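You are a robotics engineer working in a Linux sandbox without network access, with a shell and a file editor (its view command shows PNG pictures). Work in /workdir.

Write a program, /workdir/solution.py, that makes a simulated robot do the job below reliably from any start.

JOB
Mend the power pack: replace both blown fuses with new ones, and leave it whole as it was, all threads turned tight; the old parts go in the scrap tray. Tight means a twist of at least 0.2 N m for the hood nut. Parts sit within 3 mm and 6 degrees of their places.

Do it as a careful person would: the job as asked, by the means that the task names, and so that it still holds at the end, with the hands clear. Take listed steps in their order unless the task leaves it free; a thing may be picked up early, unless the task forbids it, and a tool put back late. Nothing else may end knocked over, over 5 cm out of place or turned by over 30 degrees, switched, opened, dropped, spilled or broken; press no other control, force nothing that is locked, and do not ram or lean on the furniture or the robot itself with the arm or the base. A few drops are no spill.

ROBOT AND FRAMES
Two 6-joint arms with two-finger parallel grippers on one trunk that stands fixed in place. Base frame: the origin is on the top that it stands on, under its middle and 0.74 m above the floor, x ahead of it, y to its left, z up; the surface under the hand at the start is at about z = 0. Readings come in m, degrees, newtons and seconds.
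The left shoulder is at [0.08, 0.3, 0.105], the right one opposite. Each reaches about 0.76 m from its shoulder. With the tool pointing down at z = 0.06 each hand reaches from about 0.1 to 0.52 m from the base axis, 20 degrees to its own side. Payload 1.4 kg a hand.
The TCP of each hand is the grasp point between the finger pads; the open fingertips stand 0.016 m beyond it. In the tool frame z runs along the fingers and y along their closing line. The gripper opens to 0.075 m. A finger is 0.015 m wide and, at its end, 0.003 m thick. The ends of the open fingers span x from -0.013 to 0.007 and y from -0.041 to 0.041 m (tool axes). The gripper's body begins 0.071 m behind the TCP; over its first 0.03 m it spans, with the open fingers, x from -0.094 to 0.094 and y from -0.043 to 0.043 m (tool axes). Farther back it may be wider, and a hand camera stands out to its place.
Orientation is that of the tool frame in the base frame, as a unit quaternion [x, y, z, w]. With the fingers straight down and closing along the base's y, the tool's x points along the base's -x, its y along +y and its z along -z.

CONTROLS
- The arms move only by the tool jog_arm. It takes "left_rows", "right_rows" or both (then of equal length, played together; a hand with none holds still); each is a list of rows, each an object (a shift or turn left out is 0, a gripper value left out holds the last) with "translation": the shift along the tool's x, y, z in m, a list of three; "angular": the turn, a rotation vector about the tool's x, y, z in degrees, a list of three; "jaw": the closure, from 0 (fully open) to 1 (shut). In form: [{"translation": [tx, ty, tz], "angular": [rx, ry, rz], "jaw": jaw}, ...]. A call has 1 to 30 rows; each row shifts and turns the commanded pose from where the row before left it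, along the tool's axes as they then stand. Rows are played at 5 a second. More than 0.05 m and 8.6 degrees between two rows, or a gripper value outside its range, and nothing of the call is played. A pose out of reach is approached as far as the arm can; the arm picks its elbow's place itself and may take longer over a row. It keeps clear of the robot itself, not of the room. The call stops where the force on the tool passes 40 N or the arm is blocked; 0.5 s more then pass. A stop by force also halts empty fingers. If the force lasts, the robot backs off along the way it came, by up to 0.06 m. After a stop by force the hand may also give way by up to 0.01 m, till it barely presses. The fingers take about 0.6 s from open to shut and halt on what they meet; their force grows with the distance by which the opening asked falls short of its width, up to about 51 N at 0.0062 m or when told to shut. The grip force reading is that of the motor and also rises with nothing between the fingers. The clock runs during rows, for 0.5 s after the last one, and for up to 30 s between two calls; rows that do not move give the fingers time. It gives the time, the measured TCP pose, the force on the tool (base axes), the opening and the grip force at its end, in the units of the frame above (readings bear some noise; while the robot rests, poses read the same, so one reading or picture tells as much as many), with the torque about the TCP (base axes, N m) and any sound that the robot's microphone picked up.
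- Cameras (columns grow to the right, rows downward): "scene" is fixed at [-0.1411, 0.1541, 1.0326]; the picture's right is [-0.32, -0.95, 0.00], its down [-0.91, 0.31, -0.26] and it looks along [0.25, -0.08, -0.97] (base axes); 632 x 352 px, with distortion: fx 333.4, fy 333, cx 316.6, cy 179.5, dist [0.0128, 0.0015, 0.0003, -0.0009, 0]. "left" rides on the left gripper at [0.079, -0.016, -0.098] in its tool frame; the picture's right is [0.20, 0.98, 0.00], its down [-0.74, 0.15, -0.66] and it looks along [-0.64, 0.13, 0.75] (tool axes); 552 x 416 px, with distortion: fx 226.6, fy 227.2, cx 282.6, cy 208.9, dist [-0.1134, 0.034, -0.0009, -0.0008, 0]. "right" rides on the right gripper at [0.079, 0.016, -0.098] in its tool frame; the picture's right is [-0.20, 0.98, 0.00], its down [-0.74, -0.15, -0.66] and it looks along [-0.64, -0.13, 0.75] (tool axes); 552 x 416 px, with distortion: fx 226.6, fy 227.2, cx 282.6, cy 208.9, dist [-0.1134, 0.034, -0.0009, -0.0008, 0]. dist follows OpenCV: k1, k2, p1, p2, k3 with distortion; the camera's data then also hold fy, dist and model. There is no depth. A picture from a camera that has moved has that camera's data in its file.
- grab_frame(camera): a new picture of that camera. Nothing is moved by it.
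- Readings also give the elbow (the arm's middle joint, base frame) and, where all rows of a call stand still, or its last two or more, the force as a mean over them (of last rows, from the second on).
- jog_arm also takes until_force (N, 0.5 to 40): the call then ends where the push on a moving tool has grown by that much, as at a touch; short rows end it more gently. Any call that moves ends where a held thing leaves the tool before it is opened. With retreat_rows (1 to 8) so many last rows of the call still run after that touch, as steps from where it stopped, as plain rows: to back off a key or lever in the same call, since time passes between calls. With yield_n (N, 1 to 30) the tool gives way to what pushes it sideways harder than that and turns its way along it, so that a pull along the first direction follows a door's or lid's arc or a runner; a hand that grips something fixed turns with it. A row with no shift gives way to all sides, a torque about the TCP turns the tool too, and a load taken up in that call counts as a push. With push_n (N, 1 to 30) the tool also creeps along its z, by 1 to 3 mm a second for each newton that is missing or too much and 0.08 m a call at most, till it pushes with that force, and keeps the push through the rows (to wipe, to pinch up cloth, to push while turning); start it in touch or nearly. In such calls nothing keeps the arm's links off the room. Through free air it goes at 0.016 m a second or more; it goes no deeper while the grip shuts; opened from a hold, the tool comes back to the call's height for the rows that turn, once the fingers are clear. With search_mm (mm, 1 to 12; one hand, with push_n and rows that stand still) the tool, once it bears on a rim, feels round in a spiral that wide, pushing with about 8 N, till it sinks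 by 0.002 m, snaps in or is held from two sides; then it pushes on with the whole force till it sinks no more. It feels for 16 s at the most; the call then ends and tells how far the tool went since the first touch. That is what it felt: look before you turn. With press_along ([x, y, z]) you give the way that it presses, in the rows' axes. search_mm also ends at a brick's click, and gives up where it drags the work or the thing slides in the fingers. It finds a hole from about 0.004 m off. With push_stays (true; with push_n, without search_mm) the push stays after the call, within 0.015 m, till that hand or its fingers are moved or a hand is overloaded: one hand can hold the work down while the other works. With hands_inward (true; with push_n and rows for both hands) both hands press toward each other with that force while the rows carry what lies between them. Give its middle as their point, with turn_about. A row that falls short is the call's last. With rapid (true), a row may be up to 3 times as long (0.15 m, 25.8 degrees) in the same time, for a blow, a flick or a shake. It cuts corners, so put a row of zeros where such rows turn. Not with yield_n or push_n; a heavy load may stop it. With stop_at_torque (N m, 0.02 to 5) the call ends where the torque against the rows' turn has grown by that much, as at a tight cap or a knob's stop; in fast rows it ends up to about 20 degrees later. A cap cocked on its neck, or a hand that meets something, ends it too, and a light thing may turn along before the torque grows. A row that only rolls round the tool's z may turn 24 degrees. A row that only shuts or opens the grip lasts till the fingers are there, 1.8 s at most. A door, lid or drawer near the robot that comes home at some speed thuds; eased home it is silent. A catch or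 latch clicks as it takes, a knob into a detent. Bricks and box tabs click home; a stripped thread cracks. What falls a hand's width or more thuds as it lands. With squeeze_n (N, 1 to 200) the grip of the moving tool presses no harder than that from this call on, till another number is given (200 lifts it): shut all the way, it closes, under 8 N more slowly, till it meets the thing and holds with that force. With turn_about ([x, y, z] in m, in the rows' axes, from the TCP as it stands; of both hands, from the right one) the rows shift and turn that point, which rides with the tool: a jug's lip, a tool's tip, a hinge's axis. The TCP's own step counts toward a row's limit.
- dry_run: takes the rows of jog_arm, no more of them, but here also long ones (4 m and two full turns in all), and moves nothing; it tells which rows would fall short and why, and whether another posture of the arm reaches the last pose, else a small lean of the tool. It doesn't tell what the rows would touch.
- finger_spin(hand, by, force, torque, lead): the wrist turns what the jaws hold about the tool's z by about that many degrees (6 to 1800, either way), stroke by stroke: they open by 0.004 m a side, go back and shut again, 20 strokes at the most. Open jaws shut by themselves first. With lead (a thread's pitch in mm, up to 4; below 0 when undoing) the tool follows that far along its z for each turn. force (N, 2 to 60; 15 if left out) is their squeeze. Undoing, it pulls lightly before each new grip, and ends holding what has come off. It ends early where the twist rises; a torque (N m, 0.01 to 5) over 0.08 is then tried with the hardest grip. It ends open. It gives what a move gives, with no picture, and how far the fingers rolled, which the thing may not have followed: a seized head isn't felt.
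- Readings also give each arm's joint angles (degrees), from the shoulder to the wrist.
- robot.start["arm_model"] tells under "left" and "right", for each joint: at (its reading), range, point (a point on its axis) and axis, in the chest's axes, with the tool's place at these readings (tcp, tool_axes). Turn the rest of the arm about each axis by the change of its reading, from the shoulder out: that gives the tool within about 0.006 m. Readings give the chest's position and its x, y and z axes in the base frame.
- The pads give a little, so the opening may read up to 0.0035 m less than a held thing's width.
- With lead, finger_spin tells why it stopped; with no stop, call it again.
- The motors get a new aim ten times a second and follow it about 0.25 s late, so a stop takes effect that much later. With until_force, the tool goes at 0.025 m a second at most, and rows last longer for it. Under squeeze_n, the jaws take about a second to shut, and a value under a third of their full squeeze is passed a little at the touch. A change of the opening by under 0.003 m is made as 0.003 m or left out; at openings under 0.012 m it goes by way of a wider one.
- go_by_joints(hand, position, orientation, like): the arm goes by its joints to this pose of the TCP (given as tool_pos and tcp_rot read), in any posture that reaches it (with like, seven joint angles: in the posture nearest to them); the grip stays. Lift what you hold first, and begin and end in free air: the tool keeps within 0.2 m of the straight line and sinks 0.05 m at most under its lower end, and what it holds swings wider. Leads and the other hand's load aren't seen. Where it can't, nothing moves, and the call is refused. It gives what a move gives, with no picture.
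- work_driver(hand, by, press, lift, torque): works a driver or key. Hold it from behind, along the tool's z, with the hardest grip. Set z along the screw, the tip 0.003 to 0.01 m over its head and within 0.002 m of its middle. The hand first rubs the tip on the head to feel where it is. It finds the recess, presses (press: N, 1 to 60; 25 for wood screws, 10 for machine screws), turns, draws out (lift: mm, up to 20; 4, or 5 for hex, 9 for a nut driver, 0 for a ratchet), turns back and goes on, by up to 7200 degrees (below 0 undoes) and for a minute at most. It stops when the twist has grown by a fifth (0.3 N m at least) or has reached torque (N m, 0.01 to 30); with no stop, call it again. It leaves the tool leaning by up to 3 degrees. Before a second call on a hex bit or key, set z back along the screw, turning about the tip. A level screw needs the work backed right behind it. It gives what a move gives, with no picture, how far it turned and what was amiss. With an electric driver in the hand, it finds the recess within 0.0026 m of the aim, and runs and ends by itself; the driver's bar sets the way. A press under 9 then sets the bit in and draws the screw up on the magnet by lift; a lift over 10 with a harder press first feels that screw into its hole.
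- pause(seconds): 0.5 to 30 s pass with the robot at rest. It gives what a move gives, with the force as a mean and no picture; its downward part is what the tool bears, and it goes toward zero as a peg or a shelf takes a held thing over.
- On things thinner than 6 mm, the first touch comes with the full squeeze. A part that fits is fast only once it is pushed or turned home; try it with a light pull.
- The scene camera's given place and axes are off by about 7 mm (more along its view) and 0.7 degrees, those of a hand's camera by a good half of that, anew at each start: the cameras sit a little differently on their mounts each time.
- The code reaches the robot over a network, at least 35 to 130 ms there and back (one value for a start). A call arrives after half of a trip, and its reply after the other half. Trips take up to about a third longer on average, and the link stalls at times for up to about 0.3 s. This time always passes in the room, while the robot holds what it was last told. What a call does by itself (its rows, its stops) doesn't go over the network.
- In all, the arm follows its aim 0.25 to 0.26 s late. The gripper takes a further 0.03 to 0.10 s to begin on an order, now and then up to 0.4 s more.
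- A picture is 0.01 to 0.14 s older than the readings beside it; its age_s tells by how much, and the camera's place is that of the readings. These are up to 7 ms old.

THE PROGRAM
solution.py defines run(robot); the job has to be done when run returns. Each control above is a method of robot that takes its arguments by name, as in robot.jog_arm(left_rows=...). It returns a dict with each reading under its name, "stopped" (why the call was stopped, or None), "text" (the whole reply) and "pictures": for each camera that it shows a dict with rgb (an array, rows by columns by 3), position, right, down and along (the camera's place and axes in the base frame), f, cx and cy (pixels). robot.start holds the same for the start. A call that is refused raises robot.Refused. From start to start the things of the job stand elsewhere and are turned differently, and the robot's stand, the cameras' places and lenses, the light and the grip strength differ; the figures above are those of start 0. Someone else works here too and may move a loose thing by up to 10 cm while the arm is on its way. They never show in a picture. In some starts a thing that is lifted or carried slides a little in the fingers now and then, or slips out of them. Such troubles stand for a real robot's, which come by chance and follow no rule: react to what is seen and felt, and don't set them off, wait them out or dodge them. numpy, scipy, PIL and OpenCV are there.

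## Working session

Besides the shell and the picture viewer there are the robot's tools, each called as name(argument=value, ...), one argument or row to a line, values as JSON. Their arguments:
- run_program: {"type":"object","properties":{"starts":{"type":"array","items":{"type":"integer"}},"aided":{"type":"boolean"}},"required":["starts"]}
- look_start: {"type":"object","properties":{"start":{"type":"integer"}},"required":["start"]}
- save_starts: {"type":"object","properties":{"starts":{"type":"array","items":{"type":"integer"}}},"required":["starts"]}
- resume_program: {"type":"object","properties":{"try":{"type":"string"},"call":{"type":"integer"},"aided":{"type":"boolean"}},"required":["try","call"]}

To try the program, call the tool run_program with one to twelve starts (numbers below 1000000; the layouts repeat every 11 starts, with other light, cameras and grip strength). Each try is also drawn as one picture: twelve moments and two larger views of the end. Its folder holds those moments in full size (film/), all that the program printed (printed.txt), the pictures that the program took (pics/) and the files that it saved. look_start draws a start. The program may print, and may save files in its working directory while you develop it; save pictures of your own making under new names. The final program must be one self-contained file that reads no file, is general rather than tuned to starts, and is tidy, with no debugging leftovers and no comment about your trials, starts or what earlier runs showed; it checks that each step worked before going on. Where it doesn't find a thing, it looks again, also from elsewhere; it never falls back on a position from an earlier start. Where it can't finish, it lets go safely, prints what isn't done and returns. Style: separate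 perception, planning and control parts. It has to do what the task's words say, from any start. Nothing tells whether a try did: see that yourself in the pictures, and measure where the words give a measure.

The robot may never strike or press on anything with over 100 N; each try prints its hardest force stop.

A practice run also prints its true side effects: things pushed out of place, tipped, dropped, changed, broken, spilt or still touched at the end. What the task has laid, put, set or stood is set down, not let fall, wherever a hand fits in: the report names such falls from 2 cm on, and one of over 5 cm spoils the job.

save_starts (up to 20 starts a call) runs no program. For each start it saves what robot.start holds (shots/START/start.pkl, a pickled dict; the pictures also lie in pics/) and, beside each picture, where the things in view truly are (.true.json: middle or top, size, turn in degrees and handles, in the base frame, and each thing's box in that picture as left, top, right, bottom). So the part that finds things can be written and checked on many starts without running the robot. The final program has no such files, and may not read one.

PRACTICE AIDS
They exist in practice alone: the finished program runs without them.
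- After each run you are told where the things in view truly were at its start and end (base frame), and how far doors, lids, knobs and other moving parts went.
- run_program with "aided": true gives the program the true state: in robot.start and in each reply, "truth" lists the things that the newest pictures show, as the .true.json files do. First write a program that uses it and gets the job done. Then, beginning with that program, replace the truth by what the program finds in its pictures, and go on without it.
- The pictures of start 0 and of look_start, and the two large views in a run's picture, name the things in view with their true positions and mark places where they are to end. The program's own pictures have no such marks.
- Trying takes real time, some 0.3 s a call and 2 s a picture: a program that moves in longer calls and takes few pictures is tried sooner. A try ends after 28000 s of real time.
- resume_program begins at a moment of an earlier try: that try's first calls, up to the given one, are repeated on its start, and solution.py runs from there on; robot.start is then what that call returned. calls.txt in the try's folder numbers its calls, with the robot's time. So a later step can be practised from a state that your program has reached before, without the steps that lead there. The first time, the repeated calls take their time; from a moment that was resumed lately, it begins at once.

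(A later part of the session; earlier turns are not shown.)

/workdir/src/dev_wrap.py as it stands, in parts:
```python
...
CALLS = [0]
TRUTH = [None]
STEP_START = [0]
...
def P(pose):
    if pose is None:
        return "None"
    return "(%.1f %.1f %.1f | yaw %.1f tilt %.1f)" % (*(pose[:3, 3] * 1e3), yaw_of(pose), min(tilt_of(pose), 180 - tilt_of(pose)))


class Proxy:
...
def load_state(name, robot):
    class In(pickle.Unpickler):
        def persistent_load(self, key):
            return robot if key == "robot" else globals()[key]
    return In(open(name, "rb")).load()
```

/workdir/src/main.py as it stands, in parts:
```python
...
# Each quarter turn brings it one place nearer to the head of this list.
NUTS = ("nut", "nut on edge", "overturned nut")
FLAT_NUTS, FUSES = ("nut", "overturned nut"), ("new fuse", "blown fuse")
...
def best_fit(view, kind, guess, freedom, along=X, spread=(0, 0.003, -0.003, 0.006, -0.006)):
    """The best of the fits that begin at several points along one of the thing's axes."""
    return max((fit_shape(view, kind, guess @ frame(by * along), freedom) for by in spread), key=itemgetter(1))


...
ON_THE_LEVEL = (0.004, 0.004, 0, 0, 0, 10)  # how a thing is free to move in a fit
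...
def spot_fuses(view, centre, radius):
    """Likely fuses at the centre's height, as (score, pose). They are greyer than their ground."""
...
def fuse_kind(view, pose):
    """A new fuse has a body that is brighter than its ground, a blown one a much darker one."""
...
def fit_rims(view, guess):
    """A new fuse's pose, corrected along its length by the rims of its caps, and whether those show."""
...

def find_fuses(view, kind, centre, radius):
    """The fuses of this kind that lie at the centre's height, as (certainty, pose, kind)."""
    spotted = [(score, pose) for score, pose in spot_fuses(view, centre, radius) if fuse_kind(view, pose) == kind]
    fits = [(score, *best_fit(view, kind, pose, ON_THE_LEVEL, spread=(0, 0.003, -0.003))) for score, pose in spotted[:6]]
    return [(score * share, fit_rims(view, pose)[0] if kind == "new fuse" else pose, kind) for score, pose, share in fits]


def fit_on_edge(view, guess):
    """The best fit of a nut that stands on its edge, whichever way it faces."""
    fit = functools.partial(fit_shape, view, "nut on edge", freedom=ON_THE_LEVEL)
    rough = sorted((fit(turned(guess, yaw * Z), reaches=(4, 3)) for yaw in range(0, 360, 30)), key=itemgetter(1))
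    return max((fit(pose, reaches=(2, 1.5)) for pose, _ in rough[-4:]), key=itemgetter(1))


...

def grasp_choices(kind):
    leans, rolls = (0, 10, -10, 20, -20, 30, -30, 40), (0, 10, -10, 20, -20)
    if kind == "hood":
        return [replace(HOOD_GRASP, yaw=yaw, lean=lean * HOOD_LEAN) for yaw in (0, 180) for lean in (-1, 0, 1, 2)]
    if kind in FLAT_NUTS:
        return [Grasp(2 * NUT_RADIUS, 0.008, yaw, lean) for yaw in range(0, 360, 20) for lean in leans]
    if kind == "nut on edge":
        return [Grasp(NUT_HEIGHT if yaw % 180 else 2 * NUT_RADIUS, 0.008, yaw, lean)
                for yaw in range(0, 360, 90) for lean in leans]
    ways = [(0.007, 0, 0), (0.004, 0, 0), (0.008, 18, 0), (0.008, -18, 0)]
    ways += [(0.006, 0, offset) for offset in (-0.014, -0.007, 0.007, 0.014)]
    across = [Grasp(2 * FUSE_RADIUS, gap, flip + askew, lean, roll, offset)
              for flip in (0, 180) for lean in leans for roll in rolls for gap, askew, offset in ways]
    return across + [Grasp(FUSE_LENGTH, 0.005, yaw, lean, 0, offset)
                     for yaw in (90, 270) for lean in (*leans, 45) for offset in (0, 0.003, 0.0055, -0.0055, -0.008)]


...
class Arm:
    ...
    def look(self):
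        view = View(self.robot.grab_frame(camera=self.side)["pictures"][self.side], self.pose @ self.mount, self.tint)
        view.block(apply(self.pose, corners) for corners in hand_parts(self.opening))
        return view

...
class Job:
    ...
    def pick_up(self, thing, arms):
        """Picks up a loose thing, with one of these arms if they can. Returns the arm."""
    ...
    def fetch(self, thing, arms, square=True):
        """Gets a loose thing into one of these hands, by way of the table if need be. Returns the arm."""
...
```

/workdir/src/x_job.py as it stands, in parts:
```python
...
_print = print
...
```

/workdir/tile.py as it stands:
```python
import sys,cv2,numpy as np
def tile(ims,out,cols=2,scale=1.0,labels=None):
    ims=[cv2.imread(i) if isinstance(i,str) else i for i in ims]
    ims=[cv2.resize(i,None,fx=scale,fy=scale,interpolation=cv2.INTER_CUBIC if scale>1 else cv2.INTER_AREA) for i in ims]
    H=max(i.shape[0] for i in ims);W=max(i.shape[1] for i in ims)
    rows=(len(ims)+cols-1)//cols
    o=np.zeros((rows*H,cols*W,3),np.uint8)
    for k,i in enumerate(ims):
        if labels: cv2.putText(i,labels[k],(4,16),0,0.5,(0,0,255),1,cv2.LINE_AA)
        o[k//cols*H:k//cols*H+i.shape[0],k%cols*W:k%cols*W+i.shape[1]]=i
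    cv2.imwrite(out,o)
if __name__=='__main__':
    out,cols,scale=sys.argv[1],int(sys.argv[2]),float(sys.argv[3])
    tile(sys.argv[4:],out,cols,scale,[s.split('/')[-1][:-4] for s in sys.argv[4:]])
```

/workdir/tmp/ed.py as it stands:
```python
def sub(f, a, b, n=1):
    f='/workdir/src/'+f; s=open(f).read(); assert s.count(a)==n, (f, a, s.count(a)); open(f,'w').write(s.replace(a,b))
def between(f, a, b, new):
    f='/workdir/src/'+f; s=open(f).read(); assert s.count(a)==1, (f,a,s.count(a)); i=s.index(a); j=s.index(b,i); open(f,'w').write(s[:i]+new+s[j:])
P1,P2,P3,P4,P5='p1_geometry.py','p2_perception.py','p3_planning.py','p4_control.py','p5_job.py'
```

```bash
cd /workdir/src; sed -n 290,520p p5_job.py; cat x_job.py x_nut.py build.py rs.sh
```

```text
            arm.is_square &= ClipWork.suits(arm.hold)

    def set_down(self, arm, places, surface, still_there=lambda: True):
        """Sets the held thing down at the best of these places, unless a last look from above speaks against it."""
        thing, world = arm.held, self.world
        opening = arm.opening + 0.012
        for tool in plan_set_downs(world, arm.kinematics, thing, arm.hold, opening, places)[:30]:
            if self.try_to_go(arm, backed_off(arm.kinematics, tool, 0.05), then=[tool]):
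                break
        else:
            raise Trouble(f"there is no place for the {thing.kind}")
        if not still_there():
            return
        arm.move(shifted(tool, 0.012 * Z))
        if arm.touch(tool) > OBSTRUCTED:
            raise Trouble(f"something is in the way of the {thing.kind}")
        arm.press(shifted(arm.pose, 0.002 * Z))  # so that the fingers don't drag the surface along as they open
        arm.release(opening, surface)
        thing.pose = levelled(thing.pose, world.surfaces(thing.kind)[surface][0][2, 3])
        thing.spots.append(thing.pose)
        arm.back_off(0.05)
        if not world.sees(thing, [arm.look()], 0.13):
            self.search_for(thing)

    def park(self, arm, taker=None):
        """Sets the held thing down on the table, within reach of the arm that is to take it from there."""
        world, lifter = self.world, self.arm_near(self.world.pack).kinematics
        for_hood = table_places(world, self.hood, lifter, lifter)[:1] if self.hood.place == "pack" else []
        keep_free = [part for _, pose in for_hood for part in boxes_of(Thing("hood", pose))]
        self.set_down(arm, table_places(world, arm.held, arm.kinematics, (taker or arm).kinematics, keep_free), "table")

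    def turn_nut(self, arm):
        """Sets the held nut down with the hand leant the other way, a quarter turn nearer to upright."""
        nut = arm.held
        nut.kind = NUTS[NUTS.index(nut.kind) - 1]
        leant = Grasp(2 * NUT_RADIUS, 0, 0, TURNING_LEANS[1]).tool(Thing(nut.kind))
        arm.carry(nut, frame(arm.hold[:3, 3], leant[:3, :3].T), square=False)
        self.park(arm)

    def fetch(self, thing, arms, square=True):
        """Gets a loose thing into one of these hands, by way of the table if need be. Returns the arm."""
        for _ in range(ATTEMPTS):
            arm = next((arm for arm in self.arms if arm.held is thing), None) or self.pick_up(thing, arms)
            if arm.is_square and thing.kind in NUTS[1:]:
                self.turn_nut(arm)
            elif arm in arms and (arm.is_square or not square):
                return arm
            else:
                self.park(arm, arm if arm in arms else arms[0])
        raise Trouble(f"there is no good grasp of the {thing.kind}")

    def put_aside(self, thing, arm):
        for _ in range(ATTEMPTS):
            if thing.place == "table":
                return
            self.park(self.fetch(thing, [arm], square=False))
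        raise Trouble(f"the {thing.kind} doesn't stay on the table")

    # ---- taking the pack apart -------------------------------------------------------

    def remove_nut(self, nut):
        arm = self.arm_near(self.world.pack @ nut.seat)
        if nut.place == "pack":
            self.get_round_nut(arm, nut).undo()
            arm.back_off(0.02)
        self.put_aside(nut, arm)

    def get_round_nut(self, arm, nut):
        """Brings the open fingers down on both sides of a nut on its stud."""
        yaw = yaw_over_stud(arm.kinematics, self.world.pack, nut.pose)
        self.hover(arm, NutWork(arm, nut, nut.pose[:3, 3]).tool(yaw), 0.025, NutWork.OPENING)
        view, pack = self.look_at_pack(arm)
        pose, share = fit_shape(view, "nut", pack @ inverse(self.world.pack) @ nut.pose, ON_THE_LEVEL)
        if share < 0.4:
            nut.place = None
            raise Trouble("the nut isn't on its stud")
        nut.pose = levelled(pose, nut.pose[2, 3])
        work = NutWork(arm, nut, nut.pose[:3, 3])
        arm.move(work.tool(yaw, 0.002), step=0.008)
        return work

    def remove_hood(self):
        """Ends with a look at the open pack from where the hood is held over it, and returns that."""
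        hood, world = self.hood, self.world
        arm = self.arm_near(world.pack)
        if hood.place == "pack":
            self.hover(arm, HOOD_GRASP.tool(hood), 0.03, HOOD_GRASP.opening)
            hood.pose = self.look_at_pack(arm)[1] @ hood.seat
            arm.reach(HOOD_GRASP.tool(hood), tolerance=0.001)
            self.take_hold(arm, HOOD_GRASP, hood)
            arm.move(shifted(arm.pose, HOOD_LIFT * Z), step=0.007)
            arm.move(within_reach(arm.kinematics, shifted(arm.pose, (HOOD_CARRY - HOOD_LIFT) * Z)))
            self.slide_of_held(arm, arm.look())
        self.put_aside(hood, arm)
        self.hover(arm, HOOD_GRASP.tool(Thing("hood", world.pack @ hood.seat)), 0.045, FULL_OPENING)
        return self.look_at_pack(arm)

    def open_pack(self):
        """The clips tell which side is the pack's front."""
        view, pack = self.remove_hood()
        if clips_seen(view, pack @ HALF_TURN) > clips_seen(view, pack):
            self.world.turn_pack_round()
        for fuse, seat in zip(self.blown, FUSE_SEATS):
            self.world.mount(fuse, seat)

    def scrap_fuse(self, fuse):
        world = self.world
        arm = self.arm_near(world.tray)
        if fuse.place == "pack":
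            self.pull_fuse(arm, fuse)
        for _ in range(ATTEMPTS):
            if fuse.place == "tray":
                return
            self.fetch(fuse, [arm], square=False)
            self.set_down(arm, tray_places(world, fuse), "tray", lambda: self.tray_unmoved(arm))
        raise Trouble("the blown fuse doesn't get into the tray")

    def pull_fuse(self, arm, fuse):
        self.hover(arm, ClipWork(arm, fuse.pose).tool(), 0.03, ClipWork.OPENING)
        arm.reach(ClipWork(arm, self.look_at_pack(arm)[1] @ fuse.seat).tool(up=0.013))
        ClipWork(arm, self.look_at_pack(arm)[1] @ fuse.seat).pull(fuse)

    def tray_unmoved(self, arm):
        known = self.world.tray
        if not self.world.sees_tray([arm.look()]):
            self.search(known, "tray", self.world.sees_tray)
            return False
        return apart(known, self.world.tray) < 0.008 and angle_between(known, self.world.tray) < 10

    # ---- putting it together again ---------------------------------------------------

    def fit_fuse(self, fuse):
        world = self.world
        if fuse.place != "pack":
            arm = self.fetch(fuse, self.arms)
            seats = world.free_seats(FUSE_SEATS, fuse)
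            fuse.seat = min(seats, key=lambda seat: arm.kinematics.radius(world.pack @ seat))
            self.insert_fuse(arm, fuse)
        else:
            arm = self.arm_near(fuse.pose)
            self.hover(arm, ClipWork(arm, fuse.pose).tool(), 0.03, ClipWork.OPENING)
        view, pack = self.look_at_pack(arm)
        if not shows_new_fuse(view, pack @ fuse.seat):
            fuse.place = None
            raise Trouble("the new fuse isn't in its holder")

    def insert_fuse(self, arm, fuse):
        self.hover(arm, ClipWork(arm, self.world.pack @ fuse.seat).ready(), 0.02)
        for _ in range(2):
            view, pack = self.look_at_pack(arm)
            if 0.002 < self.slide_of_held(arm, view) < np.inf:
                arm.is_square = False
                raise Trouble("the fuse has slid in the fingers")
            work = ClipWork(arm, pack @ fuse.seat)
            arm.reach(work.ready())
        arm.is_square = False  # a push that fails twists it in the fingers
        work.push_in()
        arm.release(work.OPENING)
        self.world.mount(fuse, fuse.seat)
        arm.back_off(0.025)

    def fit_hood(self):
        hood = self.hood
        arm = self.arm_near(self.world.pack)
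        seat = self.remove_hood()[1] @ hood.seat
        seat = levelled(seat, seat[2, 3])
        self.fetch(hood, [arm])
        self.hover(arm, seat @ inverse(arm.hold), HOOD_CARRY)
        for aside in feeling_round((0.002, 6)):
            for height in (0.017,) if aside.any() else (HOOD_LIFT, 0.017):
                if self.slide_of_held(arm, arm.look()) == np.inf:
                    raise Trouble("the hood can't be made out in the fingers")
                tool = shifted(seat, aside) @ inverse(arm.hold)
                arm.reach(shifted(tool, height * Z))
            arm.press(shifted(tool, -0.004 * Z))
            if arm.pose[2, 3] < tool[2, 3] + 0.003:
                break
        else:
            raise Trouble("the hood doesn't go over the studs")
        arm.stop_pressing()
        arm.release(HOOD_GRASP.opening)
        self.world.mount(hood, hood.seat)
        arm.back_off(0.04)
        seen = self.look_at_pack(arm)[1]
        if seen[2, 3] - seat[2, 3] > 0.003 or tilt_of(seen) > 3:
            raise Trouble("the hood doesn't sit flat")

    def fit_nut(self, nut):
        arm = self.arm_near(self.world.pack @ nut.seat)
        if nut.place == "pack":
            work = self.get_round_nut(arm, nut)
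            work.regrip(work.high, work.SQUEEZE)
        else:
            work = self.set_on_stud(arm, nut)
        if not work.do_up():
            work.undo()
            raise Trouble("the nut jammed short of its seat")
        arm.back_off(0.025)

    def set_on_stud(self, arm, nut):
        world = self.world
        self.fetch(nut, [arm])
        seat = min(world.free_seats(NUT_SEATS, nut), key=lambda seat: apart(seat, nut.seat))
        on_stud = levelled(world.pack @ seat, NUT_FREE)
        tool = level(on_stud[:3, 3], yaw_over_stud(arm.kinematics, world.pack, on_stud) + 180) @ inverse(arm.hold)
        self.hover(arm, tool, 0.03)
        view, pack = self.look_at_pack(arm)
        if self.slide_of_held(arm, view) > 0.0012:
            arm.is_square = False
            raise Trouble("the nut has slid in the fingers")
        stud = levelled(seat, STUD_TOP)
        tip, share = fit_shape(view, "stud", pack @ stud, (0.0015, 0.0015, 0, 0, 0, 0), reaches=(3, 2, 1.5))
        stud = inverse(pack) @ tip if share > 0.4 else stud
        arm.move(shifted(tool, 0.012 * Z), step=0.008)
        tip = self.look_at_pack(arm)[1] @ stud
        work = NutWork(arm, nut, tip[:3, 3] + (NUT_FREE - STUD_TOP) * Z)
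        work.start_thread()
        return work


def run(robot):
    job = Job(robot)
    steps = job.steps()
    while steps and job.attempt(*steps[0]):
        steps.pop(0)
    if not job.attempt("get the hands clear", job.finish):
        job.attempt("let go", job.let_go)
    print("Not done: " + "; ".join(step[0] for step in steps) if steps else "The power pack is mended.")
ATTEMPTS = 5
_print = print


def print(*a):
    log("   PRINT", *a)
    _print(f"#{CALLS[0]}", *a)


RESUME = None
LAST = 99
_fs, _bf = fit_shape, best_fit


def best_fit(view, kind, guess, *a, **k):
    import sys
    out = _bf(view, kind, guess, *a, **k)
    if not sys._getframe(1).f_code.co_name.startswith(("<", "find_small")):
        log("   best_fit", kind, "moved", ((inverse(guess) @ out[0])[:3, 3] * 1e3).round(1), "%.2f" % out[1])
    return out


def fit_shape(view, kind, guess, *a, **k):
    import sys
    out = _fs(view, kind, guess, *a, **k)
    if not sys._getframe(1).f_code.co_name.startswith(("<", "find_small")):
        log("   fit_shape", kind, "moved", ((inverse(guess) @ out[0])[:3, 3] * 1e3).round(1), "%.2f" % out[1])
    return out


_fr = fit_rims


def fit_rims(view, guess):
    import sys
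    out = _fr(view, guess)
    if not sys._getframe(1).f_code.co_name.startswith(("<", "find_small")):
        log("   best_fit new fuse", "moved", ((inverse(guess) @ out[0])[:3, 3] * 1e3).round(1), "%d" % out[1])
    return out


traced(Job, "slide_of_held", lambda o: "%.1f" % (o * 1e3))
traced(NutWork, "do_up")
traced(ClipWork, "push_in")
_sees = World.sees


def sees(self, thing, views, radius=None):
    ok = _sees(self, thing, views, radius)
    log("   sees", thing.kind, ok, thing.place, P(thing.pose))
    return ok


World.sees = sees
traced(World, "sees_tray")
traced(Job, "approach", lambda o: (o[0].side, o[1]))
_detour = WayFinder.detour


def detour(self):
    t = time.process_time()
    way = _detour(self)
    log("   detour room %.0f" % (self.step * 1e3 - 10), way and len(way), "%.1fs" % (time.process_time() - t))
    return way


WayFinder.detour = detour
_press = Arm.press


def press(self, goal, *a, **k):
    import sys
    out = _press(self, goal, *a, **k)
    f = sys._getframe(1)
    if f.f_code.co_name in ("lay_on", "push_in"):
        w = f.f_locals["self"]
        log("   clip along %.1f lateral %.1f rise %.1f" % (*(inverse(w.seat) @ self.held.pose)[:2, 3] * 1e3, w.rise() * 1e3))
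    return out


Arm.press = press
traced(Arm, "touch", lambda o: "%.1f" % (o * 1e3))


def show_truth():
    if TRUTH[0]:
        log("   TRUTH", *["%s%s%s/%s" % (o["name"].replace("power pack ", "").replace(" ", ""), [round(x * 1e3) for x in o["centre"]], o["yaw"], o["tilt"])
                          for o in TRUTH[0] if "centre" in o and "leaflet" not in o["name"]])


def run(robot):
    robot = Proxy(robot)
    first = 0
    if RESUME:
        job, first, CALLS[0] = load_state(RESUME, robot)
    else:
        job = Job(robot)
    try:
        for i, (what, how, *things) in enumerate(job.steps()):
            if i < first:
                continue
            if i > LAST:
                return
            views, job.views = job.views, job.views if i < 3 else []
            dump_state((job, i, CALLS[0]), f"step{i}_{CALLS[0]}.p")
            job.views = views
            STEP_START[0] = CALLS[0]
            log("=====", i, what, "call", CALLS[0])
            ok = job.attempt(what, how, *things)
            log("   time", robot.last.get("t"))
            show_truth()
            if not ok:
                print("FAILED", i, what)
                return
        job.attempt("finish", job.finish)
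        print("done", CALLS[0])
    except Exception:
        print("step", i, traceback.format_exc()[-300:])
exec(open('/workdir/src/x_job.py').read().replace("RESUME = None","RESUME = '%s'" % glob.glob('/workdir/runs/040_start8/step3_*.p')[0]))


def undo(self):
    arm = self.arm
    def say(tag):
        r = arm.robot.last
        s = arm.side
        _print(tag, "yaw %.1f lag %.1f Tz %.2f g %.0f" % (self.yaw, arm.twist(), r[s + "_ft_torque"][2], r[s + "_grasp_force"]), r.get("heard", ""))
    def truth():
        arm.look()
        _print("   truth", [(o["centre"], o["yaw"]) for o in TRUTH[0] if "nut" in o["name"] and "centre" in o])
    mid = (self.low + self.high) / 2
    self.regrip(mid, 200); say("grip"); truth()
    start = self.yaw
    for k in range(1, 16):
        arm.press(self.tool(start + 2 * k)); say("undo %d" % (2 * k))
    arm.press(self.tool(start + 60)); say("undo 60"); truth()
    for k in list(range(50, 20, -10)) + list(range(20, -90, -3)):
        arm.press(self.tool(start + k)); say("do %d" % k)
        if k % 15 == 5 and k < 10: truth()
        if arm.heard("crack"): break
    truth()
    raise RuntimeError("end")


NutWork.undo = undo
import glob,sys,os
os.chdir('/workdir/src')
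s=''.join(open(f).read() for f in sorted(glob.glob('p[0-9]_*.py'))).rstrip()+'\n'
open('main.py','w').write(s)
if 'final' in sys.argv: open('/workdir/solution.py','w').write(s)
elif len(sys.argv)>1: open('/workdir/solution.py','w').write(s+open('dev_wrap.py').read()+'\n'+open(sys.argv[1]).read())
#!/bin/bash
# usage: rs.sh RUN STEP   (no args: no resume)
cd /workdir/src
if [ -z "$1" ]; then sed -i 's|^RESUME = .*|RESUME = None|' x_job.py; else f=$(ls /workdir/runs/$1*/step$2_*.p | tail -1); echo $f; sed -i "s|^RESUME = .*|RESUME = '$f'|" x_job.py; fi
python3 build.py x_job.py
```

```bash
cd /workdir/src; cat dev_wrap.py; cat /workdir/tmp/ed.py; ls /workdir/runs/049_start55/*.p
```

```text
# ---------------------------------------------------------------- development wrapper
import glob, os, pickle, time, traceback
np.set_printoptions(precision=4, suppress=True, linewidth=200)
CALLS = [0]
TRUTH = [None]
STEP_START = [0]


def log(*a):
    with open("log.txt", "a") as f:
        f.write(" ".join(map(str, a)) + "\n")


def P(pose):
    if pose is None:
        return "None"
    return "(%.1f %.1f %.1f | yaw %.1f tilt %.1f)" % (*(pose[:3, 3] * 1e3), yaw_of(pose), min(tilt_of(pose), 180 - tilt_of(pose)))


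class Proxy:
    def __init__(self, robot):
        self._r = robot
        self.start, self.Refused = robot.start, robot.Refused
        TRUTH[0] = robot.start.get("truth")

    def __getattr__(self, name):
        def call(**kw):
            r = getattr(self._r, name)(**kw)
            CALLS[0] += 1
            STEP_START[0] += name == "dry_run"
            if CALLS[0] > STEP_START[0] + 260:
                raise RuntimeError("too many calls in this step")
            self.last = r
            if r.get("truth") is not None:
                TRUTH[0] = r["truth"]
            if name == "dry_run" and "fall short" in r["text"]:
                log("   dry:", r["text"][:110])
            return r
        return call


_play, _look = Arm.play, Arm.look


def play(self, aims, opening=None, **options):
    import sys
    names, f = [], sys._getframe(1)
    while f is not None and len(names) < 4:
        if not f.f_code.co_name.startswith(("<", "_wrapped")):
            names.append(f.f_code.co_name)
        f = f.f_back
    try:
        return _play(self, aims, opening, **options)
    finally:
        r, s = self.robot.last, self.side
        f1 = lambda v: " ".join("%.1f" % x for x in v)
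        p = self.pose
        log(f"#{CALLS[0]} {s[0]} {'<'.join(names[:3])} {len(aims)} ({f1(p[:3, 3] * 1e3)} y{wrapped(yaw_of(p) - 180):.0f} t{180 - tilt_of(p):.1f}) lag", f1((aims[-1][:3, 3] - self.read[:3, 3]) * 1e3),
            "/ %.1f" % turn_between(self.read, aims[-1])[2], "Fz", r[s + "_force"][2], "Tz", r[s + "_ft_torque"][2], "w%.1f g%.0f" % (self.opening * 1e3, r[s + "_grasp_force"]),
            r["stopped"] or "", r.get("heard", ""))


def look(self):
    import sys
    view = _look(self)
    r = self.robot.last
    tag = sys._getframe(1).f_code.co_name
    view.truth, view.name = r.get("truth"), f"{CALLS[0]:03d}_{self.side[0]}_{tag}"
    pickle.dump({"pic": r["pictures"][self.side], "truth": r.get("truth"), "side": self.side, "read": self.read, "mount": self.mount,
                 "offsets": self.kinematics.offsets.copy(), "opening": self.opening, "tint": self.tint, "pose": self.pose,
                 "held": None if self.held is None else self.held.kind, "hold": self.hold}, open(view.name + ".pkl", "wb"))
    log("   look", view.name)
    return view


Arm.play, Arm.look = play, look


def traced(owner, name, show=lambda out: out):
    inner = owner[name] if isinstance(owner, dict) else getattr(owner, name)

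    def _wrapped(*a, **k):
        t = time.process_time()
        out = inner(*a, **k)
        log(f"   {name} ->", show(out), "%.2fs" % (time.process_time() - t))
        return out
    if isinstance(owner, dict):
        owner[name] = _wrapped
    else:
        setattr(owner, name, _wrapped)


for _n in ("find_hood", "find_board", "calibrate_joints"):
    traced(globals(), _n, P)


def dump_state(state, name):
    class Out(pickle.Pickler):
        def persistent_id(self, o):
            if isinstance(o, Proxy):
                return "robot"
            if isinstance(o, type) and globals().get(o.__name__) is o and o.__module__ == Proxy.__module__:
                return o.__name__
    with open(name, "wb") as f:
        Out(f).dump(state)


def load_state(name, robot):
    class In(pickle.Unpickler):
        def persistent_load(self, key):
            return robot if key == "robot" else globals()[key]
    return In(open(name, "rb")).load()
def sub(f, a, b, n=1):
    f='/workdir/src/'+f; s=open(f).read(); assert s.count(a)==n, (f, a, s.count(a)); open(f,'w').write(s.replace(a,b))
def between(f, a, b, new):
    f='/workdir/src/'+f; s=open(f).read(); assert s.count(a)==1, (f,a,s.count(a)); i=s.index(a); j=s.index(b,i); open(f,'w').write(s[:i]+new+s[j:])
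P1,P2,P3,P4,P5='p1_geometry.py','p2_perception.py','p3_planning.py','p4_control.py','p5_job.py'
/workdir/runs/049_start55/step0_0.p
/workdir/runs/049_start55/step10_390.p
/workdir/runs/049_start55/step11_421.p
/workdir/runs/049_start55/step12_507.p
/workdir/runs/049_start55/step1_6.p
/workdir/runs/049_start55/step2_58.p
/workdir/runs/049_start55/step3_58.p
/workdir/runs/049_start55/step4_124.p
/workdir/runs/049_start55/step5_188.p
/workdir/runs/049_start55/step6_212.p
/workdir/runs/049_start55/step7_236.p
/workdir/runs/049_start55/step8_257.p
/workdir/runs/049_start55/step9_335.p
```

```bash
cd /workdir/src; PYTHONPATH=/workdir/tmp python3 - <<'E'
from ed import *
between(P2,'def find_fuses(','def fit_on_edge(','''def find_fuses(view, kind, centre, radius):
    """The fuses of this kind that lie at the centre's height, as (certainty, pose, kind)."""
    spotted = [(score, pose) for score, pose in spot_fuses(view, centre, radius) if fuse_kind(view, pose) == kind]
    found = []
    for score, spot in spotted[:6]:
        pose, share = best_fit(view, kind, spot, ON_THE_LEVEL, spread=(0, 0.003, -0.003))
        found.append((score * share, fit_rims(view, pose)[0] if kind == "new fuse" else pose, kind))
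    return found


''')
sub('x_job.py','("<", "find_small")','("<", "find_fuses", "find_nuts", "fit_on_edge", "best_fit")',3)
E
cat > x_flip.py <<'E'
exec(open('/workdir/src/x_job.py').read().replace("RESUME = None", "RESUME = None"))
STATE = '/workdir/runs/049_start55/step4_124.p'


def say(job, tag):
    nut = job.nuts[0]
    job.arms[0].look()
    _print(tag, nut.kind, nut.place, P(nut.pose), [(np.round(o["centre"], 4).tolist(), o["yaw"], o["tilt"]) for o in TRUTH[0] or [] if "nut" in o["name"] and "centre" in o])


def run(robot):
    robot = Proxy(robot)
    job, first, CALLS[0] = load_state(STATE, robot)
    STEP_START[0] = CALLS[0] + 400
    nut = job.nuts[0]
    choices = grasp_choices
    g = globals()
    try:
        say(job, "begin")
        g["grasp_choices"] = lambda kind: [c for c in choices(kind) if c.lean == -30]
        arm = job.pick_up(nut, job.arms[:1])
        g["grasp_choices"] = choices
        nut.kind = "overturned nut"
        job.turn_nut(arm)
        say(job, "turned once")
        g["grasp_choices"] = lambda kind: [c for c in choices(kind) if c.lean == -30 and c.yaw == 180]
        arm = job.pick_up(nut, job.arms[:1])
        g["grasp_choices"] = choices
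        job.turn_nut(arm)
        say(job, "turned twice")
        _turn = Job.turn_nut

        def turn_nut(self, arm):
            _turn(self, arm)
            say(job, "righting")
        Job.turn_nut = turn_nut
        arm = job.fetch(nut, job.arms[:1])
        say(job, "fetched")
    except Exception:
        _print(traceback.format_exc()[-600:])
E
grep -n "^RESUME" x_job.py; python3 build.py x_flip.py; python3 -m pyflakes main.py 2>/dev/null | head
```

```text
10:RESUME = None
```

resume_program(
  try="049_start55",
  call=124,
  aided=true,
)

```text
start 55: the program ran to its end; ended at 294 s after 46 calls; force stops 0; side effects: none; picture: runs/051_start55/film.png
truly, at the start (base frame, m): power pack hood middle [0.135, -0.06, 0.082], turned -90.0 degrees; new fuse middle [0.0, 0.119, 0.005], turned -70.0 degrees; new fuse middle [0.125, -0.19, 0.005], turned 124.0 degrees; hood nut middle [0.135, 0.012, 0.097], turned -90.0 degrees; hood nut middle [0.135, -0.132, 0.097], turned -90.0 degrees; scrap tray top [0.19, 0.155, 0.004], turned -90.0 degrees; scrap tray middle [0.19, 0.155, 0.011], turned -90.0 degrees; power pack leaflet middle [0.43, -0.016, 0.133], turned -107.0 degrees; nail brush middle [0.46, 0.62, 0.137], turned -10.0 degrees; power pack chassis middle [0.135, -0.06, 0.051], turned -90.0 degrees; safety goggles middle [0.3, 0.66, 0.157], turned -75.0 degrees; fuse rest middle [0.065, 0.145, 0.011], turned -90.0 degrees; cross screwdriver middle [0.62, 0.64, 0.135], turned -70.0 degrees
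truly, at the end (base frame, m): power pack hood middle [0.135, -0.06, 0.082], turned -90.0 degrees; new fuse middle [0.0, 0.119, 0.005], turned -70.0 degrees; new fuse middle [0.125, -0.19, 0.005], turned 124.0 degrees; hood nut middle [0.33, 0.329, 0.013], turned -91.0 degrees; hood nut middle [0.135, -0.132, 0.097], turned -90.0 degrees; scrap tray top [0.19, 0.155, 0.004], turned -90.0 degrees; scrap tray middle [0.19, 0.155, 0.011], turned -90.0 degrees; nail brush middle [0.46, 0.62, 0.137], turned -10.0 degrees; power pack chassis middle [0.135, -0.06, 0.051], turned -90.0 degrees; safety goggles middle [0.3, 0.66, 0.157], turned -75.0 degrees; fuse rest middle [0.065, 0.145, 0.011], turned -90.0 degrees; power pack leaflet middle [0.43, -0.016, 0.133], turned -107.0 degrees; cross screwdriver middle [0.62, 0.64, 0.135], turned -70.0 degrees
begin nut table (254.1 319.2 7.0 | yaw -179.9 tilt 0.0) [([0.26, 0.317, 0.007], 8.0, 0), ([0.135, -0.132, 0.097], -90.0, 0)]
turned once nut on edge table (323.9 333.8 13.0 | yaw 164.3 tilt 0.0) [([0.33, 0.329, 0.013], -91.0, 90), ([0.135, -0.132, 0.097], -90.0, 0)]
Traceback (most recent call last):
  File "solution.py", line 2459, in run
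    arm = job.pick_up(nut, job.arms[:1])
  File "solution.py", line 2067, in pick_up
    arm, grasp = self.approach(thing, arms)
                 ~~~~~~~~~~~~~^^^^^^^^^^^^^
  File "solution.py", line 2403, in _wrapped
    out = inner(*a, **k)
  File "solution.py", line 2031, in approach
    raise Trouble(f"no hand gets at the {thing.kind}")
<run_path>.Trouble: no hand gets at the nut on edge
```

```bash
cd /workdir; cut -c1-200 runs/051_start55/log.txt | tail -70
```

```text
   look 125_l_say
#127 l go<try_to_go<approach 4 (279.3 317.3 60.5 y0 t25.9) lag 0.2 2.0 -0.5 / 0.0 Fz -0.4 Tz -0.03 w41.8 g0  
   approach -> ('left', Grasp(width=0.026, gap=0.008, yaw=180, lean=-30, roll=0.0, offset=0.0)) 0.05s
   look 128_l_close_in
   sees nut True table (254.0 319.9 7.0 | yaw -179.9 tilt 0.0)
#129 l press<press<move 4 (267.9 318.0 40.1 y0 t29.7) lag -1.0 1.9 -1.8 / -0.0 Fz 0.7 Tz 0.01 w41.8 g0  
#130 l settle<reach<close_in 1 (267.2 319.5 38.9 y0 t30.1) lag -1.0 1.5 -1.7 / -0.0 Fz 0.1 Tz -0.03 w41.8 g0  
   look 131_l_close_in
   sees nut True table (254.2 320.0 7.0 | yaw -179.9 tilt 0.0)
#132 l press<press<move 2 (259.8 318.5 26.5 y-0 t30.2) lag -0.3 1.5 -1.2 / 0.1 Fz -0.9 Tz -0.01 w41.8 g0  
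#133 l settle<reach<close_in 1 (259.6 319.5 26.1 y0 t30.1) lag -0.3 1.7 -1.7 / 0.1 Fz 0.2 Tz 0.05 w41.8 g0  
   look 134_l_close_in
   sees nut True table (254.5 319.9 7.0 | yaw -179.9 tilt 0.0)
#135 l press<press<touch 2 (254.5 319.4 20.7 y0 t30.5) lag 0.4 0.5 -1.0 / -0.1 Fz 0.9 Tz 0.04 w41.8 g0  
#136 l press<press<touch 2 (255.2 319.7 16.4 y0 t29.9) lag -0.3 0.2 -1.7 / -0.0 Fz 0.2 Tz 0.01 w41.8 g0  
#137 l press<press<touch 2 (254.8 319.0 15.5 y0 t30.0) lag 0.1 0.9 -5.8 / -0.1 Fz 2.9 Tz -0.03 w41.6 g0  
#138 l stop_pressing<touch<touch_down 1 (254.5 318.2 16.1 y-0 t30.0) lag 0.3 0.8 -0.6 / 0.3 Fz -0.2 Tz -0.02 w41.8 g0  
   touch -> -0.6 0.01s
#139 l settle<touch_down<pick_up 1 (254.5 319.5 15.9 y-0 t30.1) lag 0.6 0.9 -0.4 / 0.2 Fz 0.5 Tz -0.01 w41.8 g0  
#140 l grip<take_hold<pick_up 1 (254.6 319.5 15.8 y-0 t30.0) lag 0.5 0.9 -0.3 / 0.4 Fz 0.0 Tz -0.01 w25.0 g28  
   look 141_l_take_hold
   best_fit nut moved [-0.3  0.  -1.4] 0.98
   slide_of_held -> 1.4 0.16s
#142 l press<press<move 5 (275.7 320.0 48.8 y-0 t29.5) lag -1.1 -0.6 1.6 / -0.0 Fz -1.5 Tz -0.02 w25.0 g28  
   detour room 20 None 2.3s
   detour room 10 None 2.0s
   detour room 4 None 2.4s
   detour room 20 None 2.1s
   detour room 10 None 2.5s
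   detour room 4 None 2.0s
   detour room 20 None 1.8s
   detour room 10 None 2.1s
   detour room 4 13 1.2s
   dry: left hand would fall short: row 12, 13 (row 12: the arm would meet the robot's body; short by 0.005 m and 4.0 
   detour room 20 None 2.4s
   detour room 10 None 2.2s
   detour room 4 22 0.8s
#145 l go<try_to_go<set_down 22 (271.9 338.2 49.9 y1 t44.1) lag 2.2 1.8 1.3 / -0.3 Fz 0.7 Tz 0.0 w25.0 g28  
#146 l press<press<move 3 (309.2 338.1 26.4 y0 t44.9) lag 0.3 1.9 1.3 / -0.0 Fz 0.0 Tz -0.02 w25.0 g27  
#147 l press<press<touch 3 (309.1 339.4 17.9 y0 t44.9) lag 0.4 0.6 0.9 / -0.1 Fz 1.4 Tz 0.04 w25.0 g28  
#148 l press<press<touch 2 (309.8 339.6 13.4 y0 t44.9) lag -0.3 0.5 0.4 / -0.2 Fz 0.3 Tz 0.04 w25.0 g27  
#149 l press<press<touch 2 (312.9 340.6 12.0 y0 t45.9) lag -3.3 -0.6 -3.2 / -0.3 Fz 2.8 Tz 0.02 w25.0 g27  
#150 l press<press<touch 2 (317.7 341.9 11.3 y-0 t47.1) lag -8.0 -1.9 -7.7 / -0.1 Fz 4.4 Tz 0.09 w25.0 g27  
#151 l stop_pressing<touch<set_down 2 (320.3 342.2 11.4 y-0 t47.5) lag -2.6 -0.4 -0.1 / -0.0 Fz 0.4 Tz -0.01 w25.0 g27  
   touch -> -4.4 0.02s
#152 l press<press<set_down 1 (320.7 342.5 11.6 y-0 t47.2) lag -0.4 -0.3 1.8 / -0.1 Fz -0.8 Tz 0.04 w25.0 g27  
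#153 l release<set_down<park 1 (321.5 341.6 12.4 y-0 t47.5) lag -1.2 0.6 0.9 / 0.2 Fz -0.4 Tz 0.03 w37.0 g0  
#154 l press<press<move 5 (285.2 342.5 44.1 y-0 t47.7) lag -0.6 -1.1 2.2 / -0.2 Fz -0.4 Tz -0.01 w37.0 g0  
   look 155_l_set_down
   sees nut on edge False table (331.3 342.6 13.0 | yaw 0.2 tilt 0.0)
   detour room 20 8 0.0s
#157 l go<try_to_go<search 8 (249.8 287.8 160.8 y-4 t4.6) lag -0.3 -1.0 -0.8 / -0.1 Fz 0.5 Tz 0.03 w37.0 g0  
   look 158_l_search
   sees nut on edge True table (323.9 333.8 13.0 | yaw 164.3 tilt 0.0)
   look 159_l_say
#161 l go<try_to_go<approach 6 (345.4 326.1 61.8 y-14 t19.1) lag 0.2 1.6 -1.0 / 0.1 Fz 0.1 Tz 0.03 w42.0 g0  
   approach -> ('left', Grasp(width=0.026, gap=0.008, yaw=180, lean=-30, roll=0.0, offset=0.0)) 0.02s
   look 162_l_close_in
   sees nut on edge True table (324.6 333.9 13.0 | yaw 179.1 tilt 0.0)
#163 l press<press<move 4 (334.2 333.0 39.7 y-1 t29.1) lag 0.3 0.8 -0.5 / 0.3 Fz -0.5 Tz -0.03 w42.0 g0  
#164 l settle<reach<close_in 1 (334.3 332.9 39.7 y-1 t29.1) lag 0.4 1.5 -0.9 / 0.5 Fz -0.1 Tz -0.01 w42.0 g0  
#165 l settle<reach<close_in 1 (332.7 334.0 38.1 y-1 t29.8) lag 2.1 1.1 0.3 / 0.1 Fz 0.6 Tz 0.01 w42.0 g0  
#166 l settle<reach<close_in 1 (332.7 333.9 38.2 y-1 t29.8) lag 2.9 1.0 1.0 / -0.0 Fz 0.5 Tz 0.05 w42.0 g0  
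#167 l settle<reach<close_in 1 (332.7 333.7 38.0 y-1 t29.9) lag 2.9 1.1 2.0 / -0.0 Fz 0.2 Tz 0.02 w42.0 g0  
#168 l settle<reach<close_in 1 (332.7 333.6 38.0 y-1 t29.8) lag 2.9 1.2 2.5 / -0.1 Fz -0.6 Tz -0.01 w42.0 g0  
   look 169_l_close_in
   sees nut on edge True table (320.1 331.9 13.0 | yaw -1.7 tilt 0.0)
#170 l press<press<move 4 (350.2 331.6 69.1 y-0 t14.4) lag 2.3 1.6 3.6 / 0.2 Fz -0.8 Tz 0.01 w42.0 g0  
```

View /workdir/runs/051_start55/film.png

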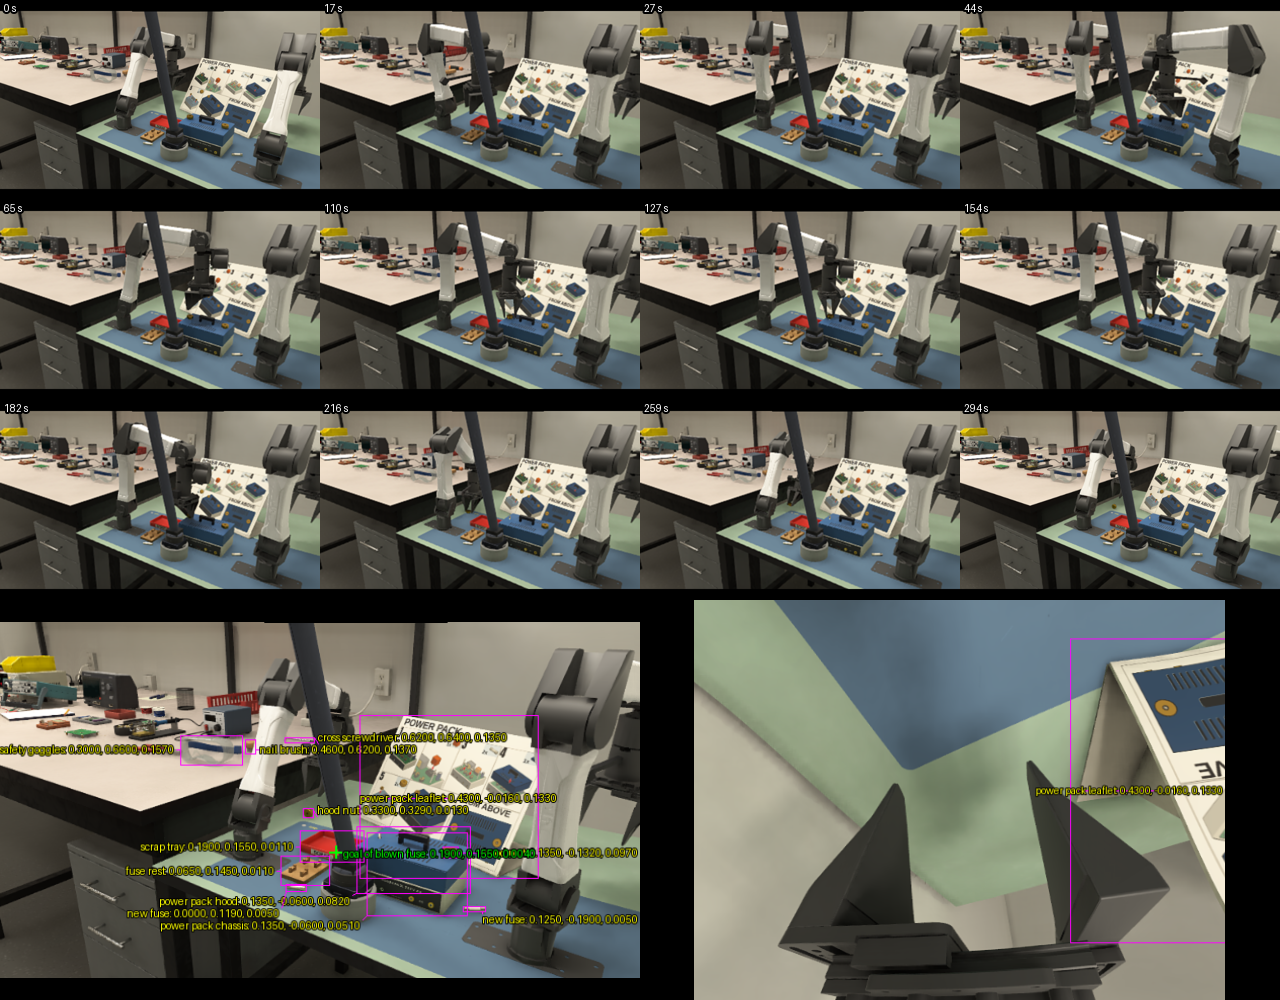

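```bash
cd /workdir; cat tmp/ld.py; cat tmp/t101.py | head -40; ls runs/051_start55/*.pkl
```

```text
import sys,time,json,glob,pickle,os; sys.path.insert(0,'/workdir/src'); sys.path.insert(0,'/workdir')
from main import *
from tile import tile
np.set_printoptions(precision=4,suppress=True,linewidth=170)
def P(pose):
    if pose is None: return "None"
    return "(%.1f %.1f %.1f | yaw %.1f tilt %.1f)" % (*(pose[:3, 3] * 1e3), yaw_of(pose), min(tilt_of(pose), 180 - tilt_of(pose)))
def load(f,offsets=None):
    d=pickle.load(open(f,'rb'));k=Kinematics(d['side']);k.offsets=d['offsets'] if offsets is None else offsets[d['side']]
    pose=k.true_pose(d['read']);v=View(d['pic'],pose@d['mount'],d['tint'] if 'tint' in d else camera_tint(d['pic'],d['opening'],d['mount']));v.block(apply(pose,c) for c in hand_parts(d['opening']))
    v.d=d;v.tool=pose;v.name=os.path.basename(f)[:-4];v.truth=d['truth'];return v
def survey_views(run,cal=True):
    pack,off=pickle.load(open(run+'/calib.p','rb'))
    return pack,[load(f,off if cal else {'left':np.zeros(6),'right':np.zeros(6)}) for f in sorted(glob.glob(run+'/*_run.pkl'))]
def bgr(rgb): return np.clip(rgb,0,255).astype(np.uint8)[:,:,::-1].copy()
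def truth(v,name):
    return [level(t['centre'],t['yaw']) for t in v.truth if t['name']==name and 'centre' in t]
TP=level((0.135,-0.06,0),-90)
def truth_in(v,name,pack): return [pack@inverse(TP)@t for t in truth(v,name)]
def crop(v,point,half=45,sc=4):
    u=v.project(np.asarray(point));M=np.array([[sc,0,-(u[0]-half)*sc],[0,sc,-(u[1]-half)*sc]])
    return cv2.warpAffine(bgr(v.rgb),M,(2*half*sc,2*half*sc),flags=cv2.INTER_CUBIC),M
def dots(im,M,px,col=(0,0,255)):
    for p in np.reshape(px,(-1,2)):
        q=M[:,:2]@p+M[:,2];cv2.circle(im,(int(round(q[0])),int(round(q[1]))),1,col,-1)
def true_world(vs,pack):
    w=World(pack=pack);w.things.append(Thing('hood',pack));fs={}
    for v in vs:
        for t in truth_in(v,'scrap tray',pack): w.tray=shifted(t,-t[2,3]*Z)
        for t in truth_in(v,'fuse rest',pack): w.rest=shifted(t,-t[2,3]*Z)
        for t in truth_in(v,'power pack leaflet',pack): w.leaflet=shifted(t,-t[2,3]*Z)@frame((0,-0.096,0))
        for t in truth_in(v,'new fuse',pack): fs[tuple(t[:3,3].round(3))]=t
    w.fuses=list(fs.values());return w
def rel(a,b):
    if a is None: return 'None'
    d=inverse(b)@a;return '(%5.1f %5.1f %5.1f %5.1f)'%(*(d[:3,3]*1e3),(yaw_of(d)+90)%180-90)
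from ld import *
import main
run,pt='050_start105',np.array((0.121,0.104,0.013))
fs=sorted(glob.glob(f'/workdir/runs/{run}/pics/*_left.png'),key=lambda f:int(os.path.basename(f).split('_')[0]))
vs=[]
for f in fs:
    n=int(os.path.basename(f).split('_')[0])
    if not 120<n<420: continue
    pic=json.load(open(f[:-3]+'json'));pic['rgb']=cv2.imread(f)[:,:,::-1].astype(float)
    v=View(pic,stated_camera_pose(pic));u=v.project(pt);v.name=str(n)
    if 40<u[0]<510 and 30<u[1]<250 and np.linalg.norm(v.eye-pt)<0.30: vs.append(v)
def silhouette(view,parts,pose):
    hulls=[cv2.convexHull(view.project(apply(pose,c)).astype(np.float32)) for c in parts]
    out=[]
    for c,other in zip(parts,hulls[::-1]):
        e=outline(view,c,pose);px=view.project(apply(pose,e[:,0]))
        out.append(e[[cv2.pointPolygonTest(other,tuple(map(float,p)),False)<0 for p in px]])
    return np.concatenate(out)
def fit(view,guess,img):
    pose=guess
    for reaches in ((4,3),(2,1.5)):
        edges=silhouette(view,SHAPES['nut on edge'],pose)
        pose,m=fit_edges(view,img,edges,pose,ON_THE_LEVEL,reaches,0.025)
    return pose,(m<0.8).mean(),np.minimum(m,1.2).mean(),edges
if __name__=='__main__':
  ims=[];lab=[]
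  for v in vs:
    sp=spot_nuts(v,pt,0.02)
    if not sp: print(v.name,'no spot');continue
    s,g=sp[0];flat=best_fit(v,'nut',levelled(frame(v.at_height(g,0.010)[:3,3]),0.007),ON_THE_LEVEL,spread=(0,))[1]
    line='%s spot %.2f flat %.2f'%(v.name,s,flat)
    for img in (edge_image(v,'nut'),hues(v.smooth())):
        fs=[fit(v,level(g[:3,3],y),img) for y in range(0,360,30)]
        b=min(fs,key=lambda f:f[2]);o=min((f for f in fs if abs(wrapped(yaw_of(f[0])-yaw_of(b[0])))>90),key=lambda f:f[2])
        line+=' | yaw %4.0f share %.2f miss %.2f  other %4.0f %.2f %.2f'%(yaw_of(b[0]),b[1],b[2],yaw_of(o[0]),o[1],o[2])
    print(line)
    im,M=crop(v,pt,36,4);dots(im,M,v.project(apply(b[0],b[3][:,0])));ims.append(im);lab.append(v.name)
  tile(ims[:16],'a.png',4,1,lab)
runs/051_start55/125_l_say.pkl
runs/051_start55/128_l_close_in.pkl
runs/051_start55/131_l_close_in.pkl
runs/051_start55/134_l_close_in.pkl
runs/051_start55/141_l_take_hold.pkl
runs/051_start55/155_l_set_down.pkl
runs/051_start55/158_l_search.pkl
runs/051_start55/159_l_say.pkl
runs/051_start55/162_l_close_in.pkl
runs/051_start55/169_l_close_in.pkl
```

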